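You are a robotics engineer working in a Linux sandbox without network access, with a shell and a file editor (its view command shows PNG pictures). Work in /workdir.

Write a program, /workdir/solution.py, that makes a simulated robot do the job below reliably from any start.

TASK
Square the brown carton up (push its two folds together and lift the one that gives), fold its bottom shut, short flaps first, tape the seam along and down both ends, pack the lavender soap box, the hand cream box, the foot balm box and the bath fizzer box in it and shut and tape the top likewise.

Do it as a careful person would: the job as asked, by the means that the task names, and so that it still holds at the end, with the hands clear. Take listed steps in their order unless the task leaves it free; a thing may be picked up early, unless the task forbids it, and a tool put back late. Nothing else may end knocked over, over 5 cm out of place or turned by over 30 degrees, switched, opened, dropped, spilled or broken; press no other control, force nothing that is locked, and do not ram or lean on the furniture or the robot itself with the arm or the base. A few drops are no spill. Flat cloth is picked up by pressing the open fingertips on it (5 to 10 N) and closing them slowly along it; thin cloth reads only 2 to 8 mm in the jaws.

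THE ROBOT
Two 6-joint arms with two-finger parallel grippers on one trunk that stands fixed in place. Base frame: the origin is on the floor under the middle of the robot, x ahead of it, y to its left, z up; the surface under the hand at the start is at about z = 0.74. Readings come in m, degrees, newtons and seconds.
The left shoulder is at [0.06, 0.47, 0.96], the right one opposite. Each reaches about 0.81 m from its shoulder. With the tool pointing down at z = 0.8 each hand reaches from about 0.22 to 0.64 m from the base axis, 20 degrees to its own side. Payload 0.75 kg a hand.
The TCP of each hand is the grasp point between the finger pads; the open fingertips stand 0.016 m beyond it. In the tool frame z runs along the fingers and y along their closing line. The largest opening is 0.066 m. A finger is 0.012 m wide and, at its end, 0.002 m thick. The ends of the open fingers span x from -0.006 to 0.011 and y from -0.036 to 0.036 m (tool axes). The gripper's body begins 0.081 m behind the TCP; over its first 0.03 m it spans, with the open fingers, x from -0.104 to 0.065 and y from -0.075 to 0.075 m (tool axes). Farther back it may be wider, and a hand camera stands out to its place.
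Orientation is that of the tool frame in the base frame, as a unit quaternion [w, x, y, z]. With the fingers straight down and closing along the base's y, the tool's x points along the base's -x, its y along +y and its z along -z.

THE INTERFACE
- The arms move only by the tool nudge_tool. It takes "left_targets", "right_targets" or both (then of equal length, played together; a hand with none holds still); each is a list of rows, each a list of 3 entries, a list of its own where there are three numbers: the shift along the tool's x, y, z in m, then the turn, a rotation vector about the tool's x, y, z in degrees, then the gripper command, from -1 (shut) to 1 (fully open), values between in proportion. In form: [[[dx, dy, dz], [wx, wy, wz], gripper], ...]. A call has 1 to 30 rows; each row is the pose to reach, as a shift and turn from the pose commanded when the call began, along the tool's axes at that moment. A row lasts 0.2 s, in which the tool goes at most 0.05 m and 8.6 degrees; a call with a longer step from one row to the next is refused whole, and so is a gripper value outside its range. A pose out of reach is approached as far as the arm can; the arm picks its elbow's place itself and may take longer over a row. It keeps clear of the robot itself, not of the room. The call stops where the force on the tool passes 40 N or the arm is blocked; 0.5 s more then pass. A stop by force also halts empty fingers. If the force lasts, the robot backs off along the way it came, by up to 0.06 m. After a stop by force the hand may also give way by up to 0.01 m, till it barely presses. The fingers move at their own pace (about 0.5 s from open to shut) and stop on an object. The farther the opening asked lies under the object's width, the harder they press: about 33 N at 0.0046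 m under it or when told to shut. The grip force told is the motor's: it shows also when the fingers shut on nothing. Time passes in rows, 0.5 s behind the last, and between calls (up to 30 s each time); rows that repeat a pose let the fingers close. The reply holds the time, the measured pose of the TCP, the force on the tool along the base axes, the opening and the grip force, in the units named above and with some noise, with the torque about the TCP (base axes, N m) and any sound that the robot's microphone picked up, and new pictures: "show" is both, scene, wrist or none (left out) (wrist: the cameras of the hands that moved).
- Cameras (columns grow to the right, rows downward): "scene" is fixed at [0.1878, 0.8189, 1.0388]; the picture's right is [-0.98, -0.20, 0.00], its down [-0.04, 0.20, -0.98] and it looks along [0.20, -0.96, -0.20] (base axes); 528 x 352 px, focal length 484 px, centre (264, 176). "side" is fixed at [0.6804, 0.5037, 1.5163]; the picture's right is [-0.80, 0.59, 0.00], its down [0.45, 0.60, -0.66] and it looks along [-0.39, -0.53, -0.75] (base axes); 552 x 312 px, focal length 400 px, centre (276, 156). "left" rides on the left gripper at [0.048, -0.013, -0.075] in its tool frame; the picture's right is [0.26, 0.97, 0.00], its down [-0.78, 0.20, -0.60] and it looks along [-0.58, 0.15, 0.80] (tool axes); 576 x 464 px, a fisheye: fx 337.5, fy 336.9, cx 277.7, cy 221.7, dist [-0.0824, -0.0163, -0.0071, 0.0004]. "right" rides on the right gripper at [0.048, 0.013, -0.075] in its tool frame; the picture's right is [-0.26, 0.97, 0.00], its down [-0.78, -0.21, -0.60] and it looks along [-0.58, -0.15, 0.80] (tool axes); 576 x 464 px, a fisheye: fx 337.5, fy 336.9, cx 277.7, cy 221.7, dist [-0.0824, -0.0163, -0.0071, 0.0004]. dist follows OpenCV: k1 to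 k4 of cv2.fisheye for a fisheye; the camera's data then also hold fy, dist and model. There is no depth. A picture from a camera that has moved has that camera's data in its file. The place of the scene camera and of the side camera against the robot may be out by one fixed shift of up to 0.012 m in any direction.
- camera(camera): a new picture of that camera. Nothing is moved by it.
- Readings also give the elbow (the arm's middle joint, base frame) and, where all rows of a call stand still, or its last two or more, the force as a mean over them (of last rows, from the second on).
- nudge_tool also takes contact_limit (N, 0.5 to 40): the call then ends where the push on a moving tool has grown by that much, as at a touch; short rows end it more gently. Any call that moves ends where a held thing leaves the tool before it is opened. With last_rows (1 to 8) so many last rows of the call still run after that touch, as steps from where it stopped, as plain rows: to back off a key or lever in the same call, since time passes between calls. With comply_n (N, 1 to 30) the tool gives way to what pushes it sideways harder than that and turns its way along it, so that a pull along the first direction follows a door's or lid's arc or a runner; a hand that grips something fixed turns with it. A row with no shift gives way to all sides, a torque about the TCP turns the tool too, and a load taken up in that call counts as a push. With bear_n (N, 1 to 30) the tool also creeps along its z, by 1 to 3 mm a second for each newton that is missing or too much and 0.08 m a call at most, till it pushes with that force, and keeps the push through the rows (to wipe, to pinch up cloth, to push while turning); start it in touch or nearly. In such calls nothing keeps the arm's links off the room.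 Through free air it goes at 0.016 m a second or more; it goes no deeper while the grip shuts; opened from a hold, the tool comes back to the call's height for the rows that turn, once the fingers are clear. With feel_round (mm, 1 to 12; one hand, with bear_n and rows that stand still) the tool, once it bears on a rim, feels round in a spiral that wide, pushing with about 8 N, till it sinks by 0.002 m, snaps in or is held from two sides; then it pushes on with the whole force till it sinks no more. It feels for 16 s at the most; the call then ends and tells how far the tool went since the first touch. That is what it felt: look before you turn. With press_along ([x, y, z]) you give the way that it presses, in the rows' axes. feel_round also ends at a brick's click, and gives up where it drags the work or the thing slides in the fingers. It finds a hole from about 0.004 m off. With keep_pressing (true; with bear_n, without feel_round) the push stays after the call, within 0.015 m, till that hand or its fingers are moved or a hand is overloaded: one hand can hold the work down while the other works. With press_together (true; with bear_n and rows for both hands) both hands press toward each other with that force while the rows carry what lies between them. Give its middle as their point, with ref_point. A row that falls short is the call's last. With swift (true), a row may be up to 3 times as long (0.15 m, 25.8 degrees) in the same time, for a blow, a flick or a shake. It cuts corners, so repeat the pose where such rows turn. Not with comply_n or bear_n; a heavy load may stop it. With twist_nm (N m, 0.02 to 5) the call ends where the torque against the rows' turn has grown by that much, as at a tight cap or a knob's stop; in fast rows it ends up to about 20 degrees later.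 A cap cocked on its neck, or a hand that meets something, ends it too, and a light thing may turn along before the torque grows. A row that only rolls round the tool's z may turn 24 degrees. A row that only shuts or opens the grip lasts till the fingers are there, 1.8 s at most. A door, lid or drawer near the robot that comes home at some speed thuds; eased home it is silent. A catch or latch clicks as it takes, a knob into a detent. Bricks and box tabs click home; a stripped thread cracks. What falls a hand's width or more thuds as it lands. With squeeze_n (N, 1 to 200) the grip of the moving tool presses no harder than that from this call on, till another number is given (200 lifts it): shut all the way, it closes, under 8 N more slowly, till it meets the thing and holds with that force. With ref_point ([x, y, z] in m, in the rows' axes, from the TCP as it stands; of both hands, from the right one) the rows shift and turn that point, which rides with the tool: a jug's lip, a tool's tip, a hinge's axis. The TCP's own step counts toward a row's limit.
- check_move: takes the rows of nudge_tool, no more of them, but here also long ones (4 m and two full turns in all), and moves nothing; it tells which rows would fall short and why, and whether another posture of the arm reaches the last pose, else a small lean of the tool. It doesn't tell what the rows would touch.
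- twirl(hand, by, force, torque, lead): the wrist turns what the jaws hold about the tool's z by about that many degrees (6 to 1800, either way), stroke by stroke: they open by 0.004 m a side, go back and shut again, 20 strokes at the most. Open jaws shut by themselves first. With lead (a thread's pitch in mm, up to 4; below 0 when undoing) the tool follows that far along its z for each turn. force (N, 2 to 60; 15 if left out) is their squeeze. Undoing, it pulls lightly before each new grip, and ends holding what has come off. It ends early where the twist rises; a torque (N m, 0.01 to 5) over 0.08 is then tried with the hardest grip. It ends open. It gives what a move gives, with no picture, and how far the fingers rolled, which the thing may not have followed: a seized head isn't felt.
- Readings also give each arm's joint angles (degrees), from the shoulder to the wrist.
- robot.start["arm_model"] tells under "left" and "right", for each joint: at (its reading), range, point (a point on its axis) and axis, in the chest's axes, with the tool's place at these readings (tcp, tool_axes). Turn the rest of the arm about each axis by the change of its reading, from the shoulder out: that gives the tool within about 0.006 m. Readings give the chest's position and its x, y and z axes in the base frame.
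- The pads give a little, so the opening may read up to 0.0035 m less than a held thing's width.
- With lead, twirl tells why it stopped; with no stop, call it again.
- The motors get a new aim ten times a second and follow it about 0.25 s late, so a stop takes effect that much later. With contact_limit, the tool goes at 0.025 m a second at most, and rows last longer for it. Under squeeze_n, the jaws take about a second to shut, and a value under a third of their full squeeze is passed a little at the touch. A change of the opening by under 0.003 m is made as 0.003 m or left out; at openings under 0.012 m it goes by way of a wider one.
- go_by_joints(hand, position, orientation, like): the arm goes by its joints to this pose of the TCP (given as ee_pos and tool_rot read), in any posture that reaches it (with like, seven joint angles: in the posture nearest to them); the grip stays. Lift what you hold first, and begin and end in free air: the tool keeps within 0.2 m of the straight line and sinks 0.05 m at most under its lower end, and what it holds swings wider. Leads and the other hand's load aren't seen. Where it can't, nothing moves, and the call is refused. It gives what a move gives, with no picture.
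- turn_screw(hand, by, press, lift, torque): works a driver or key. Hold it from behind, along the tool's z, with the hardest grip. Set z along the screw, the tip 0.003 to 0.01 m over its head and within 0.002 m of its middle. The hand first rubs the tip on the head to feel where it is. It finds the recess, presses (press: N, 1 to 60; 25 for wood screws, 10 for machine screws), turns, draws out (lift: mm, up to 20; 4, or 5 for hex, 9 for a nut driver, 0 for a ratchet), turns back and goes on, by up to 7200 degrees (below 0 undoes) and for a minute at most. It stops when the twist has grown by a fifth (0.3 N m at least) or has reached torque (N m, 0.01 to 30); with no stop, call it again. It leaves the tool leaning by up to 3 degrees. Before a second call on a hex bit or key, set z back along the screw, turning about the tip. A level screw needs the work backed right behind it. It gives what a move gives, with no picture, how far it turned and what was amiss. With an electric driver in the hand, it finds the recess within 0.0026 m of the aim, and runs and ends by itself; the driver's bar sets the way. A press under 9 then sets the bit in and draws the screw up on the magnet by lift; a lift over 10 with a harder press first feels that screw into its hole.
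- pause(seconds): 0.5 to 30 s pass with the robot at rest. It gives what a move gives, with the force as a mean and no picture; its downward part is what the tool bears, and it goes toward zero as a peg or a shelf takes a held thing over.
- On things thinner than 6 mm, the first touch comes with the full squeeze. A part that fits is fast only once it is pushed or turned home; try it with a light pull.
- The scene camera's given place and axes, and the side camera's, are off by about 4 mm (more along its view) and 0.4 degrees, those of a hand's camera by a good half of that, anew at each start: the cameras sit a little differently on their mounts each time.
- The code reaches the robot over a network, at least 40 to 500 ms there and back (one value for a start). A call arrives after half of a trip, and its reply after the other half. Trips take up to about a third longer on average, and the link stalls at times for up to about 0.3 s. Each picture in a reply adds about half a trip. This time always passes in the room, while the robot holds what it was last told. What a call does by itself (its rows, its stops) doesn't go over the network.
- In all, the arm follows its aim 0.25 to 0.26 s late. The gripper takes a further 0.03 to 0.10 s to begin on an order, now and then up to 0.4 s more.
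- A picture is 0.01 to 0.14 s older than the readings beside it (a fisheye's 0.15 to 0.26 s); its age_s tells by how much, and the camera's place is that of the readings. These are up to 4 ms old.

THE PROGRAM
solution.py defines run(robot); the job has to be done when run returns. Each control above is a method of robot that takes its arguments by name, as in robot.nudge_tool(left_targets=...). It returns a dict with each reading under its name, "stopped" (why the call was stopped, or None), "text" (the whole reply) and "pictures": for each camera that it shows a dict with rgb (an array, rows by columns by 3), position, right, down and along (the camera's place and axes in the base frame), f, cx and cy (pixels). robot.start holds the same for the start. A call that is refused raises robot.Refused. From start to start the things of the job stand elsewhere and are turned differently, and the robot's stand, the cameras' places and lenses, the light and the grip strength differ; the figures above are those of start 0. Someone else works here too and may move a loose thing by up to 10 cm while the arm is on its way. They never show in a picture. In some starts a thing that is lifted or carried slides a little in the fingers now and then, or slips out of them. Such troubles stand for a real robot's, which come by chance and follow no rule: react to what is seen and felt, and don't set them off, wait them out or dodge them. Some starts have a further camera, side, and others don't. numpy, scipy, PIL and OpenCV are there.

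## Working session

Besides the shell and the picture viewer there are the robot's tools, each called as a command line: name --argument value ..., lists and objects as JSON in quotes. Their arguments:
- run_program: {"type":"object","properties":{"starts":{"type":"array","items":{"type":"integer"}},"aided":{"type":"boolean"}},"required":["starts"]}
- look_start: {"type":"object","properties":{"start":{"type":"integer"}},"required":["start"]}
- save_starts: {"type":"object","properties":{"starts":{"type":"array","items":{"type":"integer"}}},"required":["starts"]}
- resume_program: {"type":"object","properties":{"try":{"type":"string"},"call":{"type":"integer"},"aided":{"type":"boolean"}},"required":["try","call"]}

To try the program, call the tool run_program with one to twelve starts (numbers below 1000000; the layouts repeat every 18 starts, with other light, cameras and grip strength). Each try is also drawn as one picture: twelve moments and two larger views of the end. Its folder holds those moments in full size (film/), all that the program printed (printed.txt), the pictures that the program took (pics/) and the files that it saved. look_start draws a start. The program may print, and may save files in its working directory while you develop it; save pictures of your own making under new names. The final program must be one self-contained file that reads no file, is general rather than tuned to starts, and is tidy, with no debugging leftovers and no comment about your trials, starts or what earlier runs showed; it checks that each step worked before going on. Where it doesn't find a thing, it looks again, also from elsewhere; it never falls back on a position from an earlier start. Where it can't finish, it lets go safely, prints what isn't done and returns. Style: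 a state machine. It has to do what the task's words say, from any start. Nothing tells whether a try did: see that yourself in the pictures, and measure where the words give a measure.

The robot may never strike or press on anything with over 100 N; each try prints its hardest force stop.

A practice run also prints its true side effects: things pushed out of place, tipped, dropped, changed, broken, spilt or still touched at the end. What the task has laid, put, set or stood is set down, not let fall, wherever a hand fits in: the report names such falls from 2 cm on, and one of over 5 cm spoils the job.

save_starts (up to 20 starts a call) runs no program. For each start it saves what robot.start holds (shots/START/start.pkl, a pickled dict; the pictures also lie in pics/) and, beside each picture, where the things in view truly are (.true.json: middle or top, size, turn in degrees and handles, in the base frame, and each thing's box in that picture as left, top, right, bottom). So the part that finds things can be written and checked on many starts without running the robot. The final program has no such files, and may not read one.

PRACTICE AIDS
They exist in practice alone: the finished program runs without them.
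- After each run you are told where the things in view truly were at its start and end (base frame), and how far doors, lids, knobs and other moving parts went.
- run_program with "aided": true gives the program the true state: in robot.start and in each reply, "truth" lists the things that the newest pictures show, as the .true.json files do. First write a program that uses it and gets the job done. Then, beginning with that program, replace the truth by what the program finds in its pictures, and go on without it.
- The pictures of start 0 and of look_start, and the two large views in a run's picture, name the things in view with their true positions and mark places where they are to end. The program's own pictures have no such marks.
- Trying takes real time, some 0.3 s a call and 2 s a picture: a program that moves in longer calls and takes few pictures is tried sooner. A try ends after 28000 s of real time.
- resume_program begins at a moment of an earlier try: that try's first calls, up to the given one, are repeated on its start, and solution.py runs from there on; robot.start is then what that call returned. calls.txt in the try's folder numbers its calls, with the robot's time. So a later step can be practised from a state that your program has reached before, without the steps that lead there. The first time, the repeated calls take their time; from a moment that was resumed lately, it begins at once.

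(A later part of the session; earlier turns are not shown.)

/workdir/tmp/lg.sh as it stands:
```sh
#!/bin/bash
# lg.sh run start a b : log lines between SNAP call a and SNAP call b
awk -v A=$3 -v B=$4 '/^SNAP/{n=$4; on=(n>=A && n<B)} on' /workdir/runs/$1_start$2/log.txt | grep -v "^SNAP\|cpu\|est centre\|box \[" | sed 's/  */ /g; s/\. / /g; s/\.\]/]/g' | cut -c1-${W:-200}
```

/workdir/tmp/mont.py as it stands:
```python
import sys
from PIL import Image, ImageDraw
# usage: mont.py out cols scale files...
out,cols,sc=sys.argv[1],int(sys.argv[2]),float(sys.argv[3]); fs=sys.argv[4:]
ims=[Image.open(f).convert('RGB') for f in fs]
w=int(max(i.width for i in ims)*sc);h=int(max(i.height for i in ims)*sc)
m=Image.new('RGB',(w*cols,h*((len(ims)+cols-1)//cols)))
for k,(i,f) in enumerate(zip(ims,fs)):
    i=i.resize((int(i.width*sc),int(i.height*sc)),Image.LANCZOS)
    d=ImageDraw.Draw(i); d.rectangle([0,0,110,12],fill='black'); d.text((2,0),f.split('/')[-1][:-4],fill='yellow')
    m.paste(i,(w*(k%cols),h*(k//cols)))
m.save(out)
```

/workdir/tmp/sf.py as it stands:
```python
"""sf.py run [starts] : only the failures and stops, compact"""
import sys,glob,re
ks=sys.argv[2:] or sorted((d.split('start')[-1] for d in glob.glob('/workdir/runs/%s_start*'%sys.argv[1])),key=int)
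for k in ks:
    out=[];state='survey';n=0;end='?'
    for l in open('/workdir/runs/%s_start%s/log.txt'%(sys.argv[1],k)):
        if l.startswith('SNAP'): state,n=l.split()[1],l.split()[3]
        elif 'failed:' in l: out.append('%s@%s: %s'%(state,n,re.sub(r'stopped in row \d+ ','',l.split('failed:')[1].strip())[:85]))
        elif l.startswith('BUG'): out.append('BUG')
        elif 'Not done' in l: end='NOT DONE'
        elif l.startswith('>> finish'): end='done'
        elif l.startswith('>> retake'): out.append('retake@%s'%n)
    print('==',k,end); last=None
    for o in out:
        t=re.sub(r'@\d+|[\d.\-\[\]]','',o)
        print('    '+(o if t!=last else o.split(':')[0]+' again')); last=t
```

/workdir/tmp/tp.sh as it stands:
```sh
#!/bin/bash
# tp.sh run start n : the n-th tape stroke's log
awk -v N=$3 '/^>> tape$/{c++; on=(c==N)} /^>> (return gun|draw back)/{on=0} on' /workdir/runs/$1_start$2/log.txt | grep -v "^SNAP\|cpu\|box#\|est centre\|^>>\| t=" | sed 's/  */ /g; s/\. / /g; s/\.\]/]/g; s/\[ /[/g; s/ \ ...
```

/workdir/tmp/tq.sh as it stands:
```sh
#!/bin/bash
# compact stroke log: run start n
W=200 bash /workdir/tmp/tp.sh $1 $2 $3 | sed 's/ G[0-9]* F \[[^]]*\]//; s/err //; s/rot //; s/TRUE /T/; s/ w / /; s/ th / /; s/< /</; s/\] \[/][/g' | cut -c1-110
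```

run_program --starts '[17,18,30,22]' --aided true

```text
start 17: the program ran to its end; ended at 1688 s after 979 calls; force stops 0; side effects: none; picture: runs/096_start17/film.png
truly, at the start (base frame, m): brown carton middle [0.427, -0.169, 0.742], turned -118.0 degrees; lavender soap box middle [0.462, 0.116, 0.759], turned 159.0 degrees; brown carton inside top [0.388, -0.148, 0.813], turned -118.0 degrees; hand cream box middle [0.426, 0.039, 0.761], turned 159.0 degrees; foot balm box middle [0.336, 0.171, 0.758], turned 159.0 degrees; bath fizzer box middle [0.297, 0.095, 0.769], turned 159.0 degrees; grey gift tray middle [0.384, 0.104, 0.746], turned 159.0 degrees; brown carton back bottom flap middle [0.285, -0.251, 0.751], turned to 0.0 degrees (shut 90.0, open 0.0); brown carton back wall middle [0.361, -0.292, 0.751], turned to 178.0 degrees (shut 90.0, open 0.0); brown carton right bottom flap middle [0.274, -0.279, 0.744], turned to -0.0 degrees (shut 90.0, open 0.0); brown carton right wall middle [0.346, -0.318, 0.744], turned to 2.0 degrees (shut 90.0, open 0.0); brown carton front bottom flap middle [0.351, -0.128, 0.742], turned to 0.0 degrees (shut 90.0, open 0.0); brown carton left bottom flap middle [0.369, -0.103, 0.748], turned to 0.0 degrees (shut 90.0, open 0.0); brown carton left wall middle [0.442, -0.142, 0.748], turned to 2.0 degrees (shut 90.0, open 0.0); brown carton back top flap middle [0.437, -0.333, 0.751], turned to 0.0 degrees (shut 90.0, open 0.0); brown carton right top flap middle [0.419, -0.357, 0.744], turned to -0.0 degrees (shut 90.0, open 0.0)
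truly, at the end (base frame, m): brown carton middle [0.354, -0.18, 0.792], turned 163.0 degrees; tape gun middle [0.438, -0.522, 0.769], turned 13.0 degrees; brown carton front top flap middle [0.365, -0.146, 0.843], turned to 90.3 degrees (shut 90.0, open 0.0); brown carton left top flap middle [0.436, -0.132, 0.838], turned to 91.2 degrees (shut 90.0, open 0.0); brown carton right top flap middle [0.31, -0.09, 0.836], turned to 94.3 degrees (shut 90.0, open 0.0); grey gift tray middle [0.383, 0.127, 0.746], turned 156.0 degrees; brown carton back top flap middle [0.381, -0.076, 0.843], turned to 90.5 degrees (shut 90.0, open 0.0); brown carton left wall middle [0.47, -0.141, 0.792], turned to 87.7 degrees (shut 90.0, open 0.0)
truly, parts that move: brown carton back bottom flap turns from 90 (shut) to 0 (open) degrees: 0 at the start, -5.9 to 90.6 on the way, 90.2 at the end; brown carton back wall turns from 90 (shut) to 0 (open) degrees: 178 at the start, 45 to 178 on the way, 92.3 at the end; brown carton right bottom flap turns from 90 (shut) to 0 (open) degrees: -0 at the start, -0 to 165.4 on the way, 89.8 at the end; brown carton right wall turns from 90 (shut) to 0 (open) degrees: 2 at the start, 2 to 135 on the way, 87.7 at the end; brown carton front bottom flap turns from 90 (shut) to 0 (open) degrees: 0 at the start, 0 to 90.6 on the way, 90.2 at the end; brown carton left bottom flap turns from 90 (shut) to 0 (open) degrees: 0 at the start, 0 to 156.6 on the way, 89.9 at the end; brown carton left wall turns from 90 (shut) to 0 (open) degrees: 2 at the start, 2 to 135 on the way, 87.7 at the end; brown carton back top flap turns from 90 (shut) to 0 (open) degrees: 0 at the start, -155.8 to 90.5 on the way, 90.5 at the end

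start 18: the program ran to its end; ended at 1147 s after 677 calls; force stops 0; side effects: none; picture: runs/096_start18/film.png
truly, at the start (base frame, m): brown carton middle [0.369, -0.094, 0.742], turned -1.0 degrees; lavender soap box middle [0.457, 0.183, 0.759], turned 147.0 degrees; brown carton inside top [0.368, -0.138, 0.813], turned -1.0 degrees; hand cream box middle [0.405, 0.116, 0.761], turned 147.0 degrees; foot balm box middle [0.345, 0.264, 0.758], turned 147.0 degrees; bath fizzer box middle [0.291, 0.197, 0.769], turned 147.0 degrees; brown carton left bottom flap middle [0.337, -0.176, 0.748], turned to 0.0 degrees (shut 90.0, open 0.0); brown carton left wall middle [0.338, -0.093, 0.748], turned to 2.0 degrees (shut 90.0, open 0.0); brown carton front bottom flap middle [0.367, -0.18, 0.742], turned to 0.0 degrees (shut 90.0, open 0.0); brown carton left top flap middle [0.34, -0.011, 0.748], turned to 0.0 degrees (shut 90.0, open 0.0); grey gift tray middle [0.378, 0.187, 0.746], turned 147.0 degrees; brown carton front top flap middle [0.37, -0.007, 0.742], turned to 0.0 degrees (shut 90.0, open 0.0); brown carton back wall middle [0.508, -0.096, 0.751], turned to 178.0 degrees (shut 90.0, open 0.0); brown carton back bottom flap middle [0.507, -0.182, 0.751], turned to 0.0 degrees (shut 90.0, open 0.0); brown carton back top flap middle [0.51, -0.01, 0.751], turned to 0.0 degrees (shut 90.0, open 0.0); brown carton right bottom flap middle [0.537, -0.179, 0.744], turned to -0.0 degrees (shut 90.0, open 0.0)
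truly, at the end (base frame, m): brown carton middle [0.372, -0.151, 0.861], turned -14.0 degrees; lavender soap box middle [0.46, 0.186, 0.759], turned 146.0 degrees; brown carton inside top [0.389, -0.082, 0.906], turned -14.0 degrees; hand cream box middle [0.408, 0.119, 0.761], turned 146.0 degrees; foot balm box middle [0.348, 0.267, 0.758], turned 146.0 degrees; bath fizzer box middle [0.294, 0.2, 0.769], turned 146.0 degrees; tape gun middle [0.417, -0.542, 0.769], turned -12.0 degrees; brown carton front bottom flap middle [0.379, -0.124, 0.933], turned to 53.6 degrees (shut 90.0, open 0.0); grey gift tray middle [0.381, 0.19, 0.746], turned 146.0 degrees; brown carton left bottom flap middle [0.328, -0.068, 0.905], turned to 94.6 degrees (shut 90.0, open 0.0); brown carton front top flap middle [0.372, -0.151, 0.775], turned to 1.3 degrees (shut 90.0, open 0.0); brown carton right wall middle [0.491, -0.107, 0.861], turned to 87.2 degrees (shut 90.0, open 0.0); brown carton left wall middle [0.294, -0.058, 0.861], turned to 87.2 degrees (shut 90.0, open 0.0); brown carton back bottom flap middle [0.406, -0.041, 0.933], turned to 53.4 degrees (shut 90.0, open 0.0)
truly, parts that move: brown carton left bottom flap turns from 90 (shut) to 0 (open) degrees: 0 at the start, 0 to 159 on the way, 94.6 at the end; brown carton left wall turns from 90 (shut) to 0 (open) degrees: 2 at the start, 2 to 135 on the way, 87.2 at the end; brown carton front bottom flap turns from 90 (shut) to 0 (open) degrees: 0 at the start, 0 to 90.9 on the way, 53.6 at the end; brown carton left top flap turns from 90 (shut) to 0 (open) degrees: 0 at the start, 0 to 0 on the way, 0 at the end; brown carton front top flap turns from 90 (shut) to 0 (open) degrees: 0 at the start, 0 to 5.6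 on the way, 1.3 at the end; brown carton back wall turns from 90 (shut) to 0 (open) degrees: 178 at the start, 45 to 178 on the way, 92.8 at the end; brown carton back bottom flap turns from 90 (shut) to 0 (open) degrees: 0 at the start, -8.3 to 90.6 on the way, 53.4 at the end; brown carton back top flap turns from 90 (shut) to 0 (open) degrees: 0 at the start, -4 to 1 on the way, 0.3 at the end

start 30: the program ran to its end; ended at 1642 s after 917 calls; force stops 0; side effects: none; picture: runs/096_start30/film.png
truly, at the start (base frame, m): brown carton middle [0.439, -0.115, 0.742], turned -71.0 degrees; lavender soap box middle [0.349, 0.136, 0.759], turned 19.0 degrees; brown carton inside top [0.396, -0.13, 0.813], turned -71.0 degrees; hand cream box middle [0.327, 0.218, 0.761], turned 19.0 degrees; foot balm box middle [0.481, 0.176, 0.758], turned 19.0 degrees; bath fizzer box middle [0.461, 0.259, 0.769], turned 19.0 degrees; brown carton left bottom flap middle [0.351, -0.114, 0.748], turned to 0.0 degrees (shut 90.0, open 0.0); brown carton front bottom flap middle [0.357, -0.143, 0.742], turned to 0.0 degrees (shut 90.0, open 0.0); brown carton left wall middle [0.429, -0.087, 0.748], turned to 2.0 degrees (shut 90.0, open 0.0); grey gift tray middle [0.4, 0.196, 0.746], turned 19.0 degrees; brown carton back bottom flap middle [0.402, -0.276, 0.751], turned to 0.0 degrees (shut 90.0, open 0.0); brown carton back wall middle [0.484, -0.248, 0.751], turned to 178.0 degrees (shut 90.0, open 0.0); brown carton left top flap middle [0.507, -0.06, 0.748], turned to 0.0 degrees (shut 90.0, open 0.0); brown carton front top flap middle [0.52, -0.087, 0.742], turned to 0.0 degrees (shut 90.0, open 0.0); brown carton back top flap middle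 [0.566, -0.22, 0.751], turned to 0.0 degrees (shut 90.0, open 0.0)
truly, at the end (base frame, m): brown carton middle [0.366, -0.179, 0.792], turned 162.0 degrees; tape gun middle [0.452, -0.572, 0.769], turned -2.0 degrees; brown carton front top flap middle [0.377, -0.145, 0.843], turned to 90.3 degrees (shut 90.0, open 0.0); grey gift tray middle [0.396, 0.191, 0.746], turned 19.0 degrees; brown carton left top flap middle [0.449, -0.132, 0.839], turned to 90.8 degrees (shut 90.0, open 0.0); brown carton right top flap middle [0.324, -0.088, 0.838], turned to 92.0 degrees (shut 90.0, open 0.0); brown carton back top flap middle [0.395, -0.075, 0.843], turned to 90.4 degrees (shut 90.0, open 0.0)
truly, parts that move: brown carton left bottom flap turns from 90 (shut) to 0 (open) degrees: 0 at the start, 0 to 156.9 on the way, 89.9 at the end; brown carton front bottom flap turns from 90 (shut) to 0 (open) degrees: 0 at the start, 0 to 90.9 on the way, 90.4 at the end; brown carton left wall turns from 90 (shut) to 0 (open) degrees: 2 at the start, 2 to 135 on the way, 88.1 at the end; brown carton back bottom flap turns from 90 (shut) to 0 (open) degrees: 0 at the start, -8.9 to 90.6 on the way, 90.3 at the end; brown carton back wall turns from 90 (shut) to 0 (open) degrees: 178 at the start, 45 to 178 on the way, 91.9 at the end; brown carton left top flap turns from 90 (shut) to 0 (open) degrees: 0 at the start, 0 to 149.4 on the way, 90.8 at the end; brown carton front top flap turns from 90 (shut) to 0 (open) degrees: 0 at the start, -152.9 to 90.5 on the way, 90.3 at the end; brown carton back top flap turns from 90 (shut) to 0 (open) degrees: 0 at the start, -154.1 to 90.4 on the way, 90.4 at the end

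start 22: the program ran to its end; ended at 1457 s after 761 calls; force stops 0; side effects: none; picture: runs/096_start22/film.png
truly, at the start (base frame, m): brown carton middle [0.417, -0.106, 0.742], turned -78.0 degrees; lavender soap box middle [0.43, 0.198, 0.759], turned 6.0 degrees; brown carton inside top [0.373, -0.116, 0.813], turned -78.0 degrees; hand cream box middle [0.427, 0.283, 0.761], turned 6.0 degrees; foot balm box middle [0.567, 0.207, 0.758], turned 6.0 degrees; bath fizzer box middle [0.566, 0.293, 0.769], turned 6.0 degrees; grey gift tray middle [0.493, 0.245, 0.746], turned 6.0 degrees; brown carton left bottom flap middle [0.33, -0.095, 0.748], turned to 0.0 degrees (shut 90.0, open 0.0); brown carton front bottom flap middle [0.332, -0.125, 0.742], turned to 0.0 degrees (shut 90.0, open 0.0); brown carton left wall middle [0.41, -0.077, 0.748], turned to 2.0 degrees (shut 90.0, open 0.0); brown carton back bottom flap middle [0.363, -0.262, 0.751], turned to 0.0 degrees (shut 90.0, open 0.0); brown carton left top flap middle [0.491, -0.059, 0.748], turned to 0.0 degrees (shut 90.0, open 0.0); brown carton right bottom flap middle [0.373, -0.29, 0.744], turned to -0.0 degrees (shut 90.0, open 0.0); brown carton back wall middle [0.447, -0.243, 0.751], turned to 178.0 degrees (shut 90.0, open 0.0); brown carton front top flap middle [0.501, -0.088, 0.742], turned to 0.0 degrees (shut 90.0, open 0.0); brown carton right wall middle [0.453, -0.273, 0.744], turned to 2.0 degrees (shut 90.0, open 0.0)
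truly, at the end (base frame, m): brown carton middle [0.361, -0.171, 0.792], turned 162.0 degrees; brown carton front top flap middle [0.372, -0.137, 0.843], turned to 90.3 degrees (shut 90.0, open 0.0); grey gift tray middle [0.491, 0.252, 0.746], turned 15.0 degrees; tape gun middle [0.566, -0.445, 0.769], turned -17.0 degrees; brown carton right top flap middle [0.318, -0.079, 0.837], turned to 93.1 degrees (shut 90.0, open 0.0); brown carton back top flap middle [0.388, -0.066, 0.843], turned to 90.4 degrees (shut 90.0, open 0.0); brown carton left wall middle [0.477, -0.133, 0.792], turned to 87.2 degrees (shut 90.0, open 0.0)
truly, parts that move: brown carton left bottom flap turns from 90 (shut) to 0 (open) degrees: 0 at the start, 0 to 161.1 on the way, 89.9 at the end; brown carton front bottom flap turns from 90 (shut) to 0 (open) degrees: 0 at the start, -2 to 90.6 on the way, 90.3 at the end; brown carton left wall turns from 90 (shut) to 0 (open) degrees: 2 at the start, 2 to 135 on the way, 87.2 at the end; brown carton back bottom flap turns from 90 (shut) to 0 (open) degrees: 0 at the start, -7.6 to 90.6 on the way, 90.3 at the end; brown carton left top flap turns from 90 (shut) to 0 (open) degrees: 0 at the start, 0 to 149.4 on the way, 90.9 at the end; brown carton right bottom flap turns from 90 (shut) to 0 (open) degrees: -0 at the start, -0 to 163.8 on the way, 89.7 at the end; brown carton back wall turns from 90 (shut) to 0 (open) degrees: 178 at the start, 45 to 178 on the way, 92.8 at the end; brown carton front top flap turns from 90 (shut) to 0 (open) degrees: 0 at the start, -152.5 to 90.4 on the way, 90.3 at the end
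```

```bash
cd /workdir; python3 tmp/sf.py 096 2>&1 | cut -c1-200 | head -50
```

```text
== 17 done
    return_gun@371: the hands were stopped: (right hand): the held thing left the tool; the commanded pos
    pick_box@479: the lavender soap box is out of reach
    tape@703: the tape has broken on the seam
== 18 NOT DONE
    retake@290
    retake@318 again
    retake@347 again
    retake@377 again
    retake@405 again
    retake@434 again
    retake@463 again
    retake@491 again
    retake@520 again
    retake@548 again
    retake@577 again
    retake@605 again
    retake@635 again
== 22 done
== 30 done
    stand_up@190: the right hand finds no way to [ 0.289 -0.176  0.9  ]
    retake@301
    pick_box@588: the foot balm box is out of reach
    retake@742
```

```bash
cd /workdir && bash tmp/lg.sh 096 18 262 350 | cut -c1-170 | head -30; ls runs/096_start18/h_* | head -3;  ls runs/096_start30/h_*; grep -n "hold" runs/096_start30/log.txt | head
```

```text
>> fetch gun
 fit#276 [ 0.393 -0.084 0.911] yaw 169.5 skew 4.1 [91 90 91 98] share 0.72 n 562 moved [-4 -2]
 hold None w 21.7
>> retake gun
 box#298 [ 0.392 -0.086 0.861] yaw -13.2 up [-0.003 0.002 -1 ] rms 1.2 bbf=90 btf=-3 bw=91 fbf=90 ftf=5 lbf=102 ltf=0 lw=88 rbf=96
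>> fetch gun
 fit#306 [ 0.392 -0.089 0.911] yaw 167.0 skew 0.7 [91 86 91 93] share 0.64 n 513 moved [-1 -5]
 hold None w 21.7
>> retake gun
 box#326 [ 0.392 -0.086 0.861] yaw -13.2 up [-0.003 0.002 -1 ] rms 1.2 bbf=90 btf=-3 bw=91 fbf=90 ftf=5 lbf=102 ltf=0 lw=88 rbf=96
>> fetch gun
 fit#334 [ 0.392 -0.086 0.911] yaw 164.3 skew -2.3 [91 86 91 93] share 0.74 n 431 moved [0 2]
 hold None w 21.7
>> retake gun
 box#355 [ 0.392 -0.086 0.861] yaw -13.1 up [-0.001 0.001 -1 ] rms 1.2 bbf=90 btf=-3 bw=91 fbf=90 ftf=5 lbf=102 ltf=0 lw=88 rbf=96
runs/096_start18/h_289.png
runs/096_start18/h_317.png
runs/096_start18/h_346.png
runs/096_start30/h_300.png
runs/096_start30/h_329.png
runs/096_start30/h_334.png
runs/096_start30/h_736.png
runs/096_start30/h_741.png
runs/096_start30/h_770.png
runs/096_start30/h_775.png
104:   hold None w 21.9
114:   hold 3.8 w 21.9
118:   hold 2.2 w 21.8
303:   hold 3.0 w 21.9
307:   hold None w 21.8
317:   hold 5.0 w 21.9
321:   hold 3.0 w 21.8
```

```bash
cd /workdir && grep -h "hold" runs/096_start{17,22}/log.txt | head -12; python3 tmp/mont.py tmp/m.png 3 0.7 runs/096_start18/h_289.png runs/096_start30/h_300.png runs/096_start30/h_329.png runs/096_start30/h_741.png $(ls runs/096_start22/h_* | head -1) $(ls runs/096_start17/h_* | head -1); grep -n -A6 "^def is_tape" src/*.py
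```

```text
   hold 12.2 w 21.8
   hold 12.6 w 21.8
   hold 9.8 w 21.8
   hold 10.6 w 21.8
   hold 11.0 w 21.8
   hold 11.4 w 21.8
   hold 13.4 w 21.6
   hold 13.0 w 21.6
   hold 12.2 w 21.8
   hold 12.2 w 21.8
src/30_camera.py:102:def is_tape(r, g, b):
src/30_camera.py-103-    return np.minimum((r - b - 0.25) / 0.1, (g - b - 0.05) / 0.05)
src/30_camera.py-104-
src/30_camera.py-105-
src/30_camera.py-106-def is_grey(r, g, b):
src/30_camera.py-107-    return np.minimum(is_not_mat(r, g, b), np.minimum(0.05 - (r - b), r + g + b - 0.88) / 0.03)
src/30_camera.py-108-
```

View /workdir/tmp/m.png

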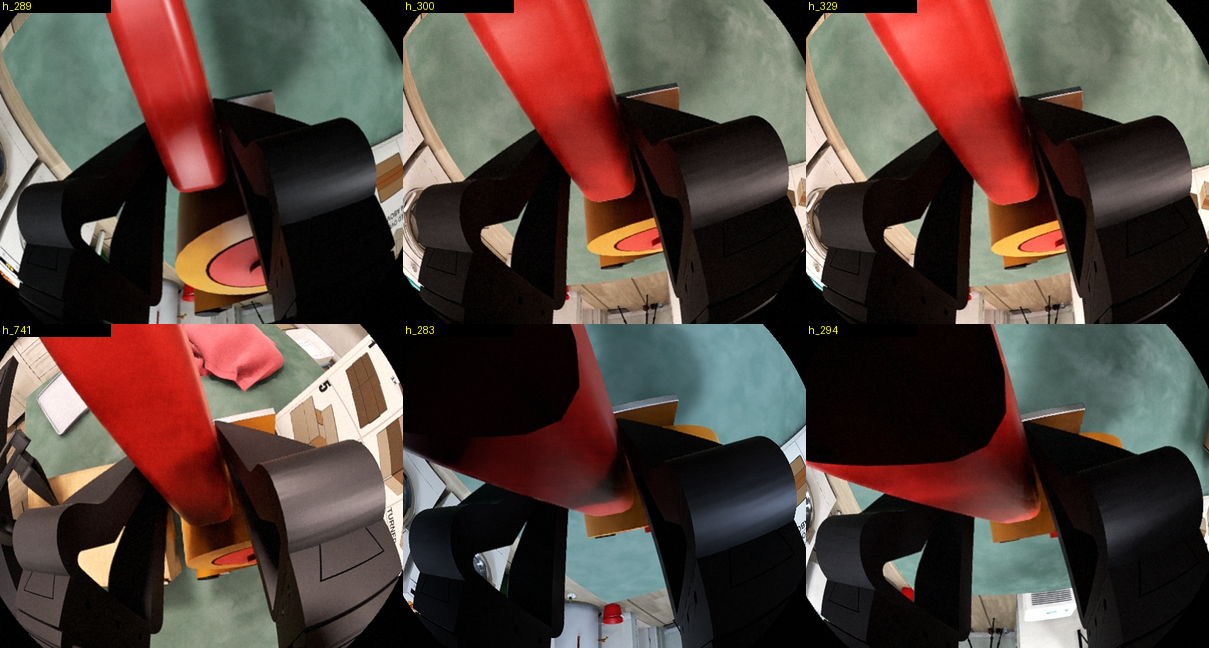

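```bash
cd /workdir && bash tmp/lg.sh 096 17 360 400 | cut -c1-200 | tail -14; echo; bash tmp/lg.sh 096 17 470 500 | cut -c1-200 | grep -v "fit#\|box#"| head -14; echo;  bash tmp/tq.sh 096 17 2 | head -24; sed -n '/def empty_hand/,/def slide(/p' src/70_bench.py; sed -n '/def spread_flaps/,/def clear_carton/p' src/80_job.py
```

```text
 ! 379 stopped in row 8 (right hand): the held thing left the tool; the commanded pose is now the measured one
 TROUBLE the hands were stopped: stopped in row 8 (right hand): the held thing left the tool; the commanded pose is now the measured one ['return_gun', 'empty_hand', 'put_back', 'move', 'expect']
#379 t=731.2 l e[ 0.8 1.1 -3.5] 0.3° F[ 1.7 -0.5 1.3] w66.0 r e[-1.8 -1.1 -3.6] 0.6° F[ 1.4 -0.8 0.3] w0.0
>> failed: the hands were stopped: stopped in row 8 (right hand): the held thing left the tool; the commanded pose is now the measured one
 box#382 [ 0.395 -0.085 0.861] yaw -12.6 up [ 0.004 -0.006 -1 ] rms 1.2 bbf=90 btf=0 bw=92 fbf=90 lbf=93 lw=87 rbf=98 rtf=0 rw=87
>> draw back
 box#398 [ 0.395 -0.085 0.861] yaw -12.5 up [ 0.001 -0.003 -1 ] rms 1.2 bbf=90 btf=0 bw=92 fbf=90 lbf=93 ltf=0 lw=87 rbf=98 rtf=0 rw=87
>> look again
 fit#406 [ 0.4 -0.083 0.911] yaw 168.3 skew 2.4 [88 88 82 87] share 0.67 n 466 moved [ 0 -0]
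 fit#406 [ 0.399 -0.083 0.845] yaw 168.1 skew 2.4 [0 2 3 1] share 0.65 n 329 moved [-0 -0]
 fit#406 [ 0.478 -0.106 0.844] yaw 156.9 skew -4.1 [73 90 91 94] share 0.30 n 476 moved [ 37 -14]
 fit#406 [ 0.4 -0.083 0.911] yaw 168.3 skew 2.4 [89 71 82 89] share 0.67 n 467 moved [ 0 -0]
 box#409 [ 0.394 -0.085 0.861] yaw -12.7 up [-0.002 0.002 -1 ] rms 1.3 bbf=90 btf=0 bw=92 fbf=90 ftf=0 lbf=93 ltf=0 lw=87 rbf=98 rw=87
 tray true [0.39, 0.296, 0.746] 159.0 est-true [14 5 -6]

>> pick box
 TROUBLE the lavender soap box is out of reach ['step', 'pick_box', 'expect']
#480 t=919.4 l e[ 0.7 -1 -3.3] 0.2° F[ 1.6 -2.1 -0.9] w65.7 r e[ 0.9 -0.5 -4.4] 0.9° F[3.5 1.4 1.2] w66.0
>> failed: the lavender soap box is out of reach
>> draw back
>> look again
 match 0.37 gap 66 True
 match 0.58 gap 4 True
 match 0.63 gap 7 True
 match 0.75 gap 7 True
 tray true [0.39, 0.296, 0.746] 159.0 est-true [ 8 4 -6]

 hold 10.6 21.8
#709 [-130 3 -34 12 0 0 0 0][-3 -1 9] 21.8 T[-123 8 -39][-0.9 -1] -1.3
#711 [-130 3 -34 12 0 0 0 0][-1 0 4] 21.8 T[-129 7 -35][-0.7 0.2] -0.8
#713 [-130 3 -34 12 0 0 0 0][2 0 -1] 21.8 T[-129 6 -30][-0.7 -0.6] -0.4
#715 [-104 3 -31 12 5 0 0 0][-3 1 1] 22.8 T[-116 5 -29][-0.6 4.3] 0.5 <rip>
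#717 [-101 3 -20 15 5 0 0 0][1 0 1] 22.8 T[-116 4 -18][0 4.3] 1.4
#719 [-99 3 -10 20 5 0 0 0][3 0 -1] 22.8 T[-116 2 -5][0.5 4.4] 2.2
#721 [-97 3 -1 26 5 0 0 0][0 3 -3] 22.8 T[-108 0 7][0.5 3.8] 2.9
#723 [-96 0 24 6 3 0 0 0][-7 1 -2] 22.1 T[-91 -1 27][0.7 0.6] 4.5
#725 [-94 -4 32 1 0 0 0 0][7 -5 -4] 22.1 T[-104 1 37][0.4 0.9] 3.4
#727 [-94 -4 32 1 0 0 0 0][1 -1 -2] 22.1 T[-97 -5 34][1 0.7] 3.8
#729 [-75 -4 16 1 2 -6 0 0][-1 -1 2] 22.1 T[-76 -2 14][0 1] 0.5 <snap, rip>
#731 [-51 -5 13 1 1 -7 0 0][3 -2 0] 22.1 T[-57 1 14][-0.6 0.9] 0.1 <rip>
#733 [-36 -5 13 1 1 -7 0 0][7 -5 0] 22.1 T[-45 3 14][-0.1 1] 0.3 <rip>
#735 [-36 -5 13 1 1 -7 0 0][-1 0 0] 22.1 T[-36 -0 14][-0.8 0.4] -0.0
#737 [-10 -5 13 1 1 -7 0 0][-1 1 1] 21.8 T[-7 0 14][-1 -0.4] 0.2 <rip>
#741 [26 -8 13 1 1 -7 0 0][-2 1 0] 21.8 T[29 -2 14][-1.1 -0.2] 0.2 <rip>
#743 [60 -8 13 1 1 -7 0 0][0 -1 0] 21.8 T[64 2 15][-2.1 -1] -0.6 <rip>
 TROUBLE the tape has broken on the seam ['step', 'tape', 'expect_whole', 'expect']
    def spread_flaps(self):
        """Bend the long top flaps outward, to make room for the hand."""
        self.place_carton(self.packing_ease, self.packing_place(), range(-70, 41, 10))
        rim = self.carton.rim
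        self.take_up(spreading_plan(rim), (OPEN, OPEN))
        self.settle(*HANDS, within=0.003)
        self.work(spread, rim, (0, 0.05, 0.012), speed=0.04)
        self.work(spread, rim, *[(angle, 0.05, 0, min(angle / 30, 4)) for angle in range(10, 151, 20)], speed=0.05)
        self.work(spread, rim, *[(angle,) for angle in range(130, 49, -20)], speed=0.06)
        self.rise(*HANDS, height=0.08)
        self.carton.angles[::2] = -80
        self.find_carton()
        expect(max(self.carton.angles[::2]) < -60, "the long flaps stand in the way")
        return "pick_box"

    def pick_box(self):
        """Take the next box from the tray."""
        name = next(name for name in BOXES if name in self.boxes)
        box, arm, seat = BOXES[name], self.left, box_seat(self.carton.rim, BOXES[name])
        self.park("right")
        for _ in range(3):
            plans = sorted(picking_plans(self.boxes[name], box), key=lambda plan: plan[0][2][1].gap(seat)[1])
            plan = easiest(plans, lambda plan: 3 * self.ease(plan, name, "tray"))
            expect(plan, f"the {name} is out of reach")
            self.go("left", plan[0][2], OPEN)
            place, score = match_top([self.look("left")], box, self.boxes[name], 0.012, range(-6, 7, 2))
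            if is_sure(place, score, self.boxes[name], 0.007):
                break
            self.find_boxes([], [name])
        else:
            raise Trouble(f"the {name} does not lie where it was seen")
        grasp = place @ self.boxes[name].inv() @ plan[0][2][1]
        self.move(grasp.shifted(0, 0, 0.03), speed=0.06, opening=box_opening(box))
        self.settle("left")
        self.move(grasp, speed=0.04)
        self.settle("left")
        self.grip("left", SHUT, 7, squeeze_n=12)
        expect(abs(arm.width - box.size[1]) < 0.006, f"the fingers are not on the {name}")
        arm.holds, arm.load, arm.source = name, box_grasp(box).inv() @ block_points(*box_block(box)), grasp
        self.boxes[name] = place
        self.move(grasp.shifted(0, 0, 0.08), speed=0.08, hold=1)
        expect(arm.has_grip(), f"the {name} has slipped out of the fingers")
        return "set_box"

    def set_box(self):
        """Set the box in the hand down in the carton."""
        arm = self.left
        name, seat = arm.holds, box_seat(self.carton.rim, BOXES[arm.holds])
        self.go("left", [seat.shifted(0, 0, 0.12), seat])
        self.settle("left", within=0.003)
        self.move(seat.shifted(0, 0, 0.04), speed=0.06)
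        self.settle("left", within=0.003)
        self.lead(seat.shifted(0, 0, -0.002), speed=0.025, hold=1, contact_limit=12)
        expect(arm.pose.p[2] < seat.p[2] + 0.018, f"the {name} does not come down to the carton's floor")
        self.grip("left", arm.width + 0.009, 3, squeeze_n=200)
        arm.holds, arm.load = None, NO_LOAD
        del self.boxes[name]
        self.done(name)
        self.rise("left", height=0.12)
        if self.boxes:
            return "pick_box"
        self.find_carton()
        return "fold_short_flaps"

    def clear_carton(self):
```

```bash
cd /workdir && grep -n "def put_back" src/*.py; sed -n '/def put_back/,/^    def slide(/p' src/70_bench.py;  sed -n '/def empty_hand/,/^    def /p' src/80_job.py; sed -n '/def draw_back/,$p' src/80_job.py; grep -n -B2 -A12 "lavender" runs/096_start17/log.txt | grep -v "fit#\|box#" | cut -c1-150 | head -20; grep -n "match\|true" runs/096_start17/log.txt | head -24 | cut -c1-150
```

```text
src/70_bench.py:201:    def put_back(self, hand):
    def put_back(self, hand):
        """Set what a hand holds down where it belongs."""
        arm = self.arms[hand]
        self.go(hand, [arm.source.shifted(0, 0, 0.17), arm.source])
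        self.move(**{hand: arm.source.shifted(0, 0, 0.05)}, speed=0.05)
        self.lead(**{hand: arm.source}, speed=0.025, hold=1, contact_limit=15)
        self.grip(hand, min(arm.width + 0.028, OPEN), 3, squeeze_n=200)
        arm.holds, arm.load = None, NO_LOAD
        self.rise(hand, height=0.1)

    def slide(self, way, grips, force, *without):
    def empty_hand(self, hand):
        """Put back what a hand holds; if it has lost that, look for it."""
        arm = self.arms[hand]
        name = arm.holds
        if arm.has_grip():
            self.gun = self.gun_home if name == "tape gun" else self.gun
            self.put_back(hand)
            return
        arm.holds, arm.load, below = None, NO_LOAD, on_table(*arm.pose.p[:2], self.gun.yaw)
        self.grip(hand, OPEN, 2, squeeze_n=200)
        if name == "tape gun":
            self.gun = below
            self.find_gun([])
        elif np.all(np.abs(self.carton.rim.inv() @ below.p)[:2] < BODY[:2] - 0.02):
            del self.boxes[name]
            self.done(name)
        else:
            self.find_boxes(self.inspect(hand, below @ TRAY_SHAPE, 3), [name])

    def draw_back(self):
    def draw_back(self):
        """Let go of the carton, get the hands into free air and empty them."""
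        with suppress(Trouble):
            self.end_stroke()
        for hand, arm in self.arms.items():
            if arm.holds == "flaps":
                arm.holds = None
            if not arm.holds and arm.opening < 0.04 and arm.width > 0.001:
                self.grip(hand, 0.05, 3, squeeze_n=200)
            with suppress(Trouble):
                self.move(**{hand: [arm.pose, arm.pose @ Pose((0, 0, 0 if arm.holds else -0.02))]}, speed=0.06)
            with suppress(Trouble):
                self.rise(hand, height=np.clip(1.0 - arm.pose.p[2], 0.02, 0.1))
        for hand, arm in self.arms.items():
            if arm.holds:
                self.empty_hand(hand)
        return "look_again"

    def look_again(self):
        """See how the carton stands now and go on from there."""
        if self.tray_home is None:
            return "survey"
        if SQUARING in self.to_do:
            self.carton = self.carton or half_open(self.flat)
            self.forget("flat")
            self.park("left")
            if self.sight("right", "flat", 2):
                self.carton = None
                self.learn()
                self.find_tray_and_boxes()
                return "align_flat" if self.tray.gap(self.tray_home)[0] > 0.04 else "clear_tray"
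        self.find_carton(12 if SQUARING in self.to_do else 3, self.carton.mishaps(BOTTOM not in self.to_do))
        carton, long_flaps = self.carton, self.carton.angles[::2]
        if carton.depth == ON_FLAPS and BOTTOM not in self.to_do:
            return "turn_over"
        if not carton.stands():
            return "straighten" if abs(carton.skew) > 9 else "stand_up"
        if carton.depth == ON_BOTTOM and self.boxes:
            self.find_tray_and_boxes()
            return "pick_box" if max(long_flaps) < -60 else "spread_flaps"
        if TOP in self.to_do:
            return "fold_long_flaps" if max(long_flaps) > 20 else "fold_short_flaps"
        return "clear_carton"

    def give_up(self):
        """Leave things as safe and tidy as can be, and tell what is not done."""
        for state in (self.draw_back, self.return_tray, self.finish) if self.tray_home else (self.draw_back, self.finish):
            with suppress(Exception):
                state()
        print("Not done:", "; ".join(f"packing the {part}" if part in BOXES else part for part in self.to_do) or "taking the hands clear")
        return None


def run(robot):
    job, state = Job(robot), "survey"
    while state:
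        state = job.step(state)
14-   flat true [ 0.428 -0.169  0.74 ] -118.0 est-true [-0.  0.  0.] 0.2
15-   tray true [0.384, 0.104, 0.746] 159.0 est-true [ 8.  3. -6.]
16:    lavender soap box [0.462, 0.116, 0.759] 159.0 [7. 1.] -1
17-    hand cream box [0.426, 0.039, 0.761] 159.0 [4. 2.] -3
18-    foot balm box [0.336, 0.171, 0.758] 159.0 [8. 2.] -1
19-    bath fizzer box [0.297, 0.095, 0.769] 159.0 [8. 3.] 1
20-SNAP clear_tray call 94 t 201.3
21->> clear tray
22-   match 0.30 gap 73 True
23-   match 0.52 gap 8 True
24-   match 0.50 gap 11 True
25-   match 0.69 gap 9 True
26-   cpu 4.3
27-   flat true [ 0.428 -0.169  0.74 ] -118.0 est-true [-0.  0.  0.] 0.2
28-   tray true [0.39, 0.296, 0.746] 159.0 est-true [14.  5. -6.]
29:    lavender soap box [0.468, 0.308, 0.759] 159.0 [-27. -53.] -4
30-    hand cream box [0.431, 0.231, 0.761] 159.0 [11.  6.] -2
31-    foot balm box [0.341, 0.363, 0.758] 159.0 [18.  4.] -1
32-    bath fizzer box [0.303, 0.287, 0.769] 159.0 [16.  7.] -2
33-SNAP align_flat call 115 t 240.9
6:   flat true [ 0.428 -0.169  0.74 ] -118.0 est-true [-0.  0.  0.] 0.2
9:   match 0.41  True
10:   match 0.64  True
11:   match 0.56  True
12:   match 0.70  True
14:   flat true [ 0.428 -0.169  0.74 ] -118.0 est-true [-0.  0.  0.] 0.2
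15:   tray true [0.384, 0.104, 0.746] 159.0 est-true [ 8.  3. -6.]
22:   match 0.30 gap 73 True
23:   match 0.52 gap 8 True
24:   match 0.50 gap 11 True
25:   match 0.69 gap 9 True
27:   flat true [ 0.428 -0.169  0.74 ] -118.0 est-true [-0.  0.  0.] 0.2
28:   tray true [0.39, 0.296, 0.746] 159.0 est-true [14.  5. -6.]
36:   flat true [ 0.387 -0.053  0.74 ] -88.0 est-true [3. 3. 0.] -2.0
40:   flat true [ 0.387 -0.053  0.74 ] -88.0 est-true [ 5. -1.  0.] -0.5
159:   tray true [0.39, 0.296, 0.746] 159.0 est-true [14.  5. -6.]
180:   tray true [0.39, 0.296, 0.746] 159.0 est-true [14.  5. -6.]
207:   match 0.37 gap 66 True
208:   match 0.58 gap 4 True
209:   match 0.63 gap 7 True
210:   match 0.75 gap 7 True
214:   tray true [0.39, 0.296, 0.746] 159.0 est-true [ 8.  4. -6.]
221:   match 0.53 gap 1 True
230:   match 0.64 gap 4 True
```

```bash
cd /workdir && cat src/62_boxes.py | sed -n '1,111p'; sed -n '/def take_stock/,/def align_flat/p' src/80_job.py
```

```text
# --------------------------------------------------------------- the boxes
# A box's frame lies in the middle of its underside, x along its length. It is gripped across its width.
# seat: x, y and yaw in the carton; lean: about its length, away from a near wall; rake: of the hand toward its end.

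def is_pink(r, g, b):
    return np.minimum(np.minimum(r - g, r - b) - 0.05, b - g + 0.005) / 0.03


def is_purple(r, g, b):
    return np.minimum(np.minimum(r - g - 0.01, b - g - 0.02), b - r + 0.015) / 0.02


def is_green(r, g, b):
    return np.minimum(g - r - 0.09, g - b - 0.04) / 0.03


def is_yellow(r, g, b):
    return np.minimum(g - b - 0.15, r - g + 0.02) / 0.04


Box = namedtuple("Box", "size tint seat lean rake depth")
BOXES = {"lavender soap box": Box(vec(0.082, 0.054, 0.03), is_purple, (-0.059, 0.022, 90), -21, 7, 0.015),
         "hand cream box": Box(vec(0.115, 0.036, 0.034), is_pink, (0, -0.045, 0), 17, 10, 0.012),
         "foot balm box": Box(vec(0.072, 0.044, 0.028), is_green, (0.06, 0.021, 90), 21, 7, 0.015),
         "bath fizzer box": Box(vec(0.052, 0.052, 0.05), is_yellow, (0.003, 0.021, 90), 0, 7, 0.016)}


def box_grasp(box):
    return placed(FINGERTIP, aim(0) @ rot_y(-box.rake), (0, 0, box.size[2] - box.depth))


def box_opening(box):
    return min(OPEN, box.size[1] + 0.024)


def picking_plans(place, box):
    """The ways to come down on a box."""
    grasps = [moved(place, 0, 0, turn) @ box_grasp(box) for turn in range(0, 360, 90 if box.size[0] == box.size[1] else 180)]
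    return [[("left", hand_points(box_opening(box)), [grasp.shifted(0, 0, 0.08), grasp])] for grasp in grasps]


def box_seat(rim, box):
    """The tool pose that sets a box's lower edge down just over the carton's floor."""
    x, y, yaw = box.seat
    edge = vec(0, np.sign(box.lean) * box.size[1] / 2, 0)
    return rim @ placed(edge, rot_z(yaw) @ rot_x(-box.lean), vec(x, y, FLOOR + 0.003) + rot_z(yaw) @ edge) @ box_grasp(box)


def box_block(box):
    return box.size * (-0.5, -0.5, 0), box.size * (0.5, 0.5, 1)


def spot_box(views, box, near, reach, table):
    """The place within reach where most of a box's colour shows, and how much of it."""
    grid = plan_grid(on_table(*near[:2], 0), reach, 0.005, 0.7 * box.size[2])
    tinted = sum(view.sample(np.maximum(view.evidence(box.tint), 0), grid) for view in views)
    seen = sum(view.sample(view.clear, grid).astype(float) for view in views)
    in_front = grid[..., 0] < np.interp(grid[..., 1], table.ys, table.far) - 0.02
    amount = cv2.GaussianBlur(in_front * tinted / np.maximum(seen, min(2, len(views))), (0, 0), 3)
    return grid[np.unravel_index(amount.argmax(), amount.shape)], amount.max()


def match_top(views, box, near, reach, turns):
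    """The place near a given one where a box's top best fits the edges and colours in the views, and a score up to 1."""
    length, width = np.round(500 * box.size[:2]).astype(int)
    grid = plan_grid(near, reach + 0.001 * np.hypot(length, width) + 0.006, 0.001, box.size[2])
    plans = [np.dstack([np.sqrt(view.sample(view.colours(), grid)), view.sample(view.clear, grid)]) for view in views]
    tint = np.mean([view.sample(np.maximum(view.evidence(box.tint), 0), grid) for view in views], axis=0)
    middle, span, best = len(grid) // 2, int(1000 * reach), (None, -1)

    def turned(image):
        return cv2.warpAffine(image, cv2.getRotationMatrix2D((middle, middle), turn, 1), image.shape[:2])

    def window(image, size, dx=0, dy=0):
        return cv2.blur(image, size)[middle + dy - span:middle + dy + span + 1, middle + dx - span:middle + dx + span + 1]

    for turn in turns:
        sides = np.zeros((2, 4, 2 * span + 1, 2 * span + 1))
        for plan in map(turned, plans):
            seen = cv2.erode((plan[..., 3] > 0.99).astype(np.float32), np.ones((3, 3)))
            for k, (dx, dy, size, run) in enumerate(((1, 0, (1, 2 * width - 5), length), (0, 1, (2 * length - 5, 1), width))):
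                step = cv2.blur(cv2.Sobel(plan[..., :3], -1, dx, dy), (1 + 8 * dy, 1 + 8 * dx))
                edge = np.tanh(np.linalg.norm(step, axis=2) / 9) * seen
                for row, image in zip(sides, (edge, seen)):
                    row[2 * k:2 * k + 2] += [window(image, size, s * run * dx, s * run * dy) for s in (-1, 1)]
        score = np.sqrt((sides[0] + 0.03) / (sides[1] + 0.15)).mean(0) ** 2
        score *= 0.5 + 0.5 * np.tanh(window(turned(tint), (2 * length + 1, 2 * width + 1)) / 0.15)
        if score.max() > best[1]:
            row, column = np.unravel_index(score.argmax(), score.shape)
            best = near @ Pose(R=rot_z(turn)) @ Pose((0.001 * (column - span), 0.001 * (row - span), 0)), score.max()
    return best


def find_box(views, box, near, reach, table):
    """A box's place on the tray or the table and a score, or (None, 0) where its colour doesn't show."""
    spot, amount = spot_box(views, box, near, reach, table)
    if amount < 0.05:
        return None, 0
    rough = match_top(views, box, Pose((*spot[:2], TABLE + TRAY_FLOOR)), 0.025 + 0.4 * box.size[0], range(-90, 90, 5))[0]
    return match_top(views, box, rough, 0.005, range(-4, 5))


def is_sure(place, score, expected, within):
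    """Glare can wash a box's top out, so a faint match counts too if it lies where the box was expected."""
    return score > 0.25 or score > 0.1 and expected is not None and place.gap(expected)[0] < within


def packing_plan(rim):
    return [("left", hand_points(OPEN), [box_seat(rim, box).shifted(0, 0, 0.12), box_seat(rim, box)]) for box in BOXES.values()]
    def take_stock(self):
        """Find the tape gun and the boxes, and map the free part of the table."""
        self.find_gun([view for view in self.views if view.hand == "right"])
        self.table = Table(self.views, [self.flat @ corners_of(*FLAT_BLOCK), self.tray @ TRAY_SHAPE]
                           + [self.gun @ corners_of(*part) for part in GUN_PARTS])
        self.find_boxes([view for view in self.views if view.hand == "left"][-5:], BOXES)
        self.tray_home, self.gun_home = self.tray_home or self.tray, self.gun_home or self.gun
        return "clear_tray"

    def packing_place(self):
        """The best place to pack in: well on the table, and as far from the left shoulder as that hand reaches down into it."""
        x = max(0.32, self.table.outline[:, 0, 0].min() + 0.055)
        return on_table(x, SHOULDER["left"][1] - np.sqrt(0.54 ** 2 - (x - SHOULDER["left"][0]) ** 2), 188)

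    def picking_ease(self, boxes, rim):
        """How well boxes at these places can be picked up beside the carton with its long flaps spread."""
        blocks, ease = Carton(rim, ON_BOTTOM, (-75, 0, -75, 0)).blocks(), 1
        for name, place in boxes.items():
            ease = ease and min(ease, max(self.ease(plan, "carton", "tray", *BOXES, besides=blocks)
                                          for plan in picking_plans(place, BOXES[name])))
        return ease

    def clear_tray(self):
        """Slide the tray to the left, out of the carton's way."""
        def room(tray):
            boxes = {name: tray @ self.tray.inv() @ place for name, place in self.boxes.items()}
            value = min(self.clearance(tray @ block_points(*TRAY_BLOCK), "tray", *BOXES) / 0.02, (self.table.depth([tray.p]) - 0.055) / 0.03,
                        (self.table.depth([place.p for place in boxes.values()]) + 0.015) / 0.02)
            return value > 0 and min(value, self.picking_ease(boxes, standing(self.packing_place(), ON_BOTTOM)))

        x, y = self.tray.p[:2]
        goals = [on_table(a, b, self.tray.yaw) for b in np.arange(0.34, y + 0.04, -0.015)
                 for a in sorted(np.arange(0.34, 0.52, 0.02), key=lambda a: abs(a - np.clip(x, 0.38, 0.44)))]
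        goal = easiest(goals, room)
        if goal:
            self.forget("tray")
            self.slide_tray(goal)
            self.find_tray_and_boxes()
        return "align_flat"

    def squaring_ease(self, flat):
        opened = Carton(flat @ lying(0), ON_FLAPS)
        room = min(self.clearance(flat @ block_points(*FLAT_BLOCK), "carton") / 0.015, 
                   self.table.depth(flat @ [(NEAR_FOLD, 0, 0), (FAR_FOLD, 0, 0)]) / 0.01 - 7)
        ease = room > 0 and min(room, self.ease(squaring_plan(flat) + straightening_plan(flat, 40), "carton"))
        plans = pinching_plans(opened, ["right"], [0], swinging_up(opened, CREASING_PLACE @ Pose(R=rot_z(180))), SWING_BEND)
        return ease and min(ease, max((self.ease(plan, "carton") for plan in plans), default=0))

    def align_flat(self):
```

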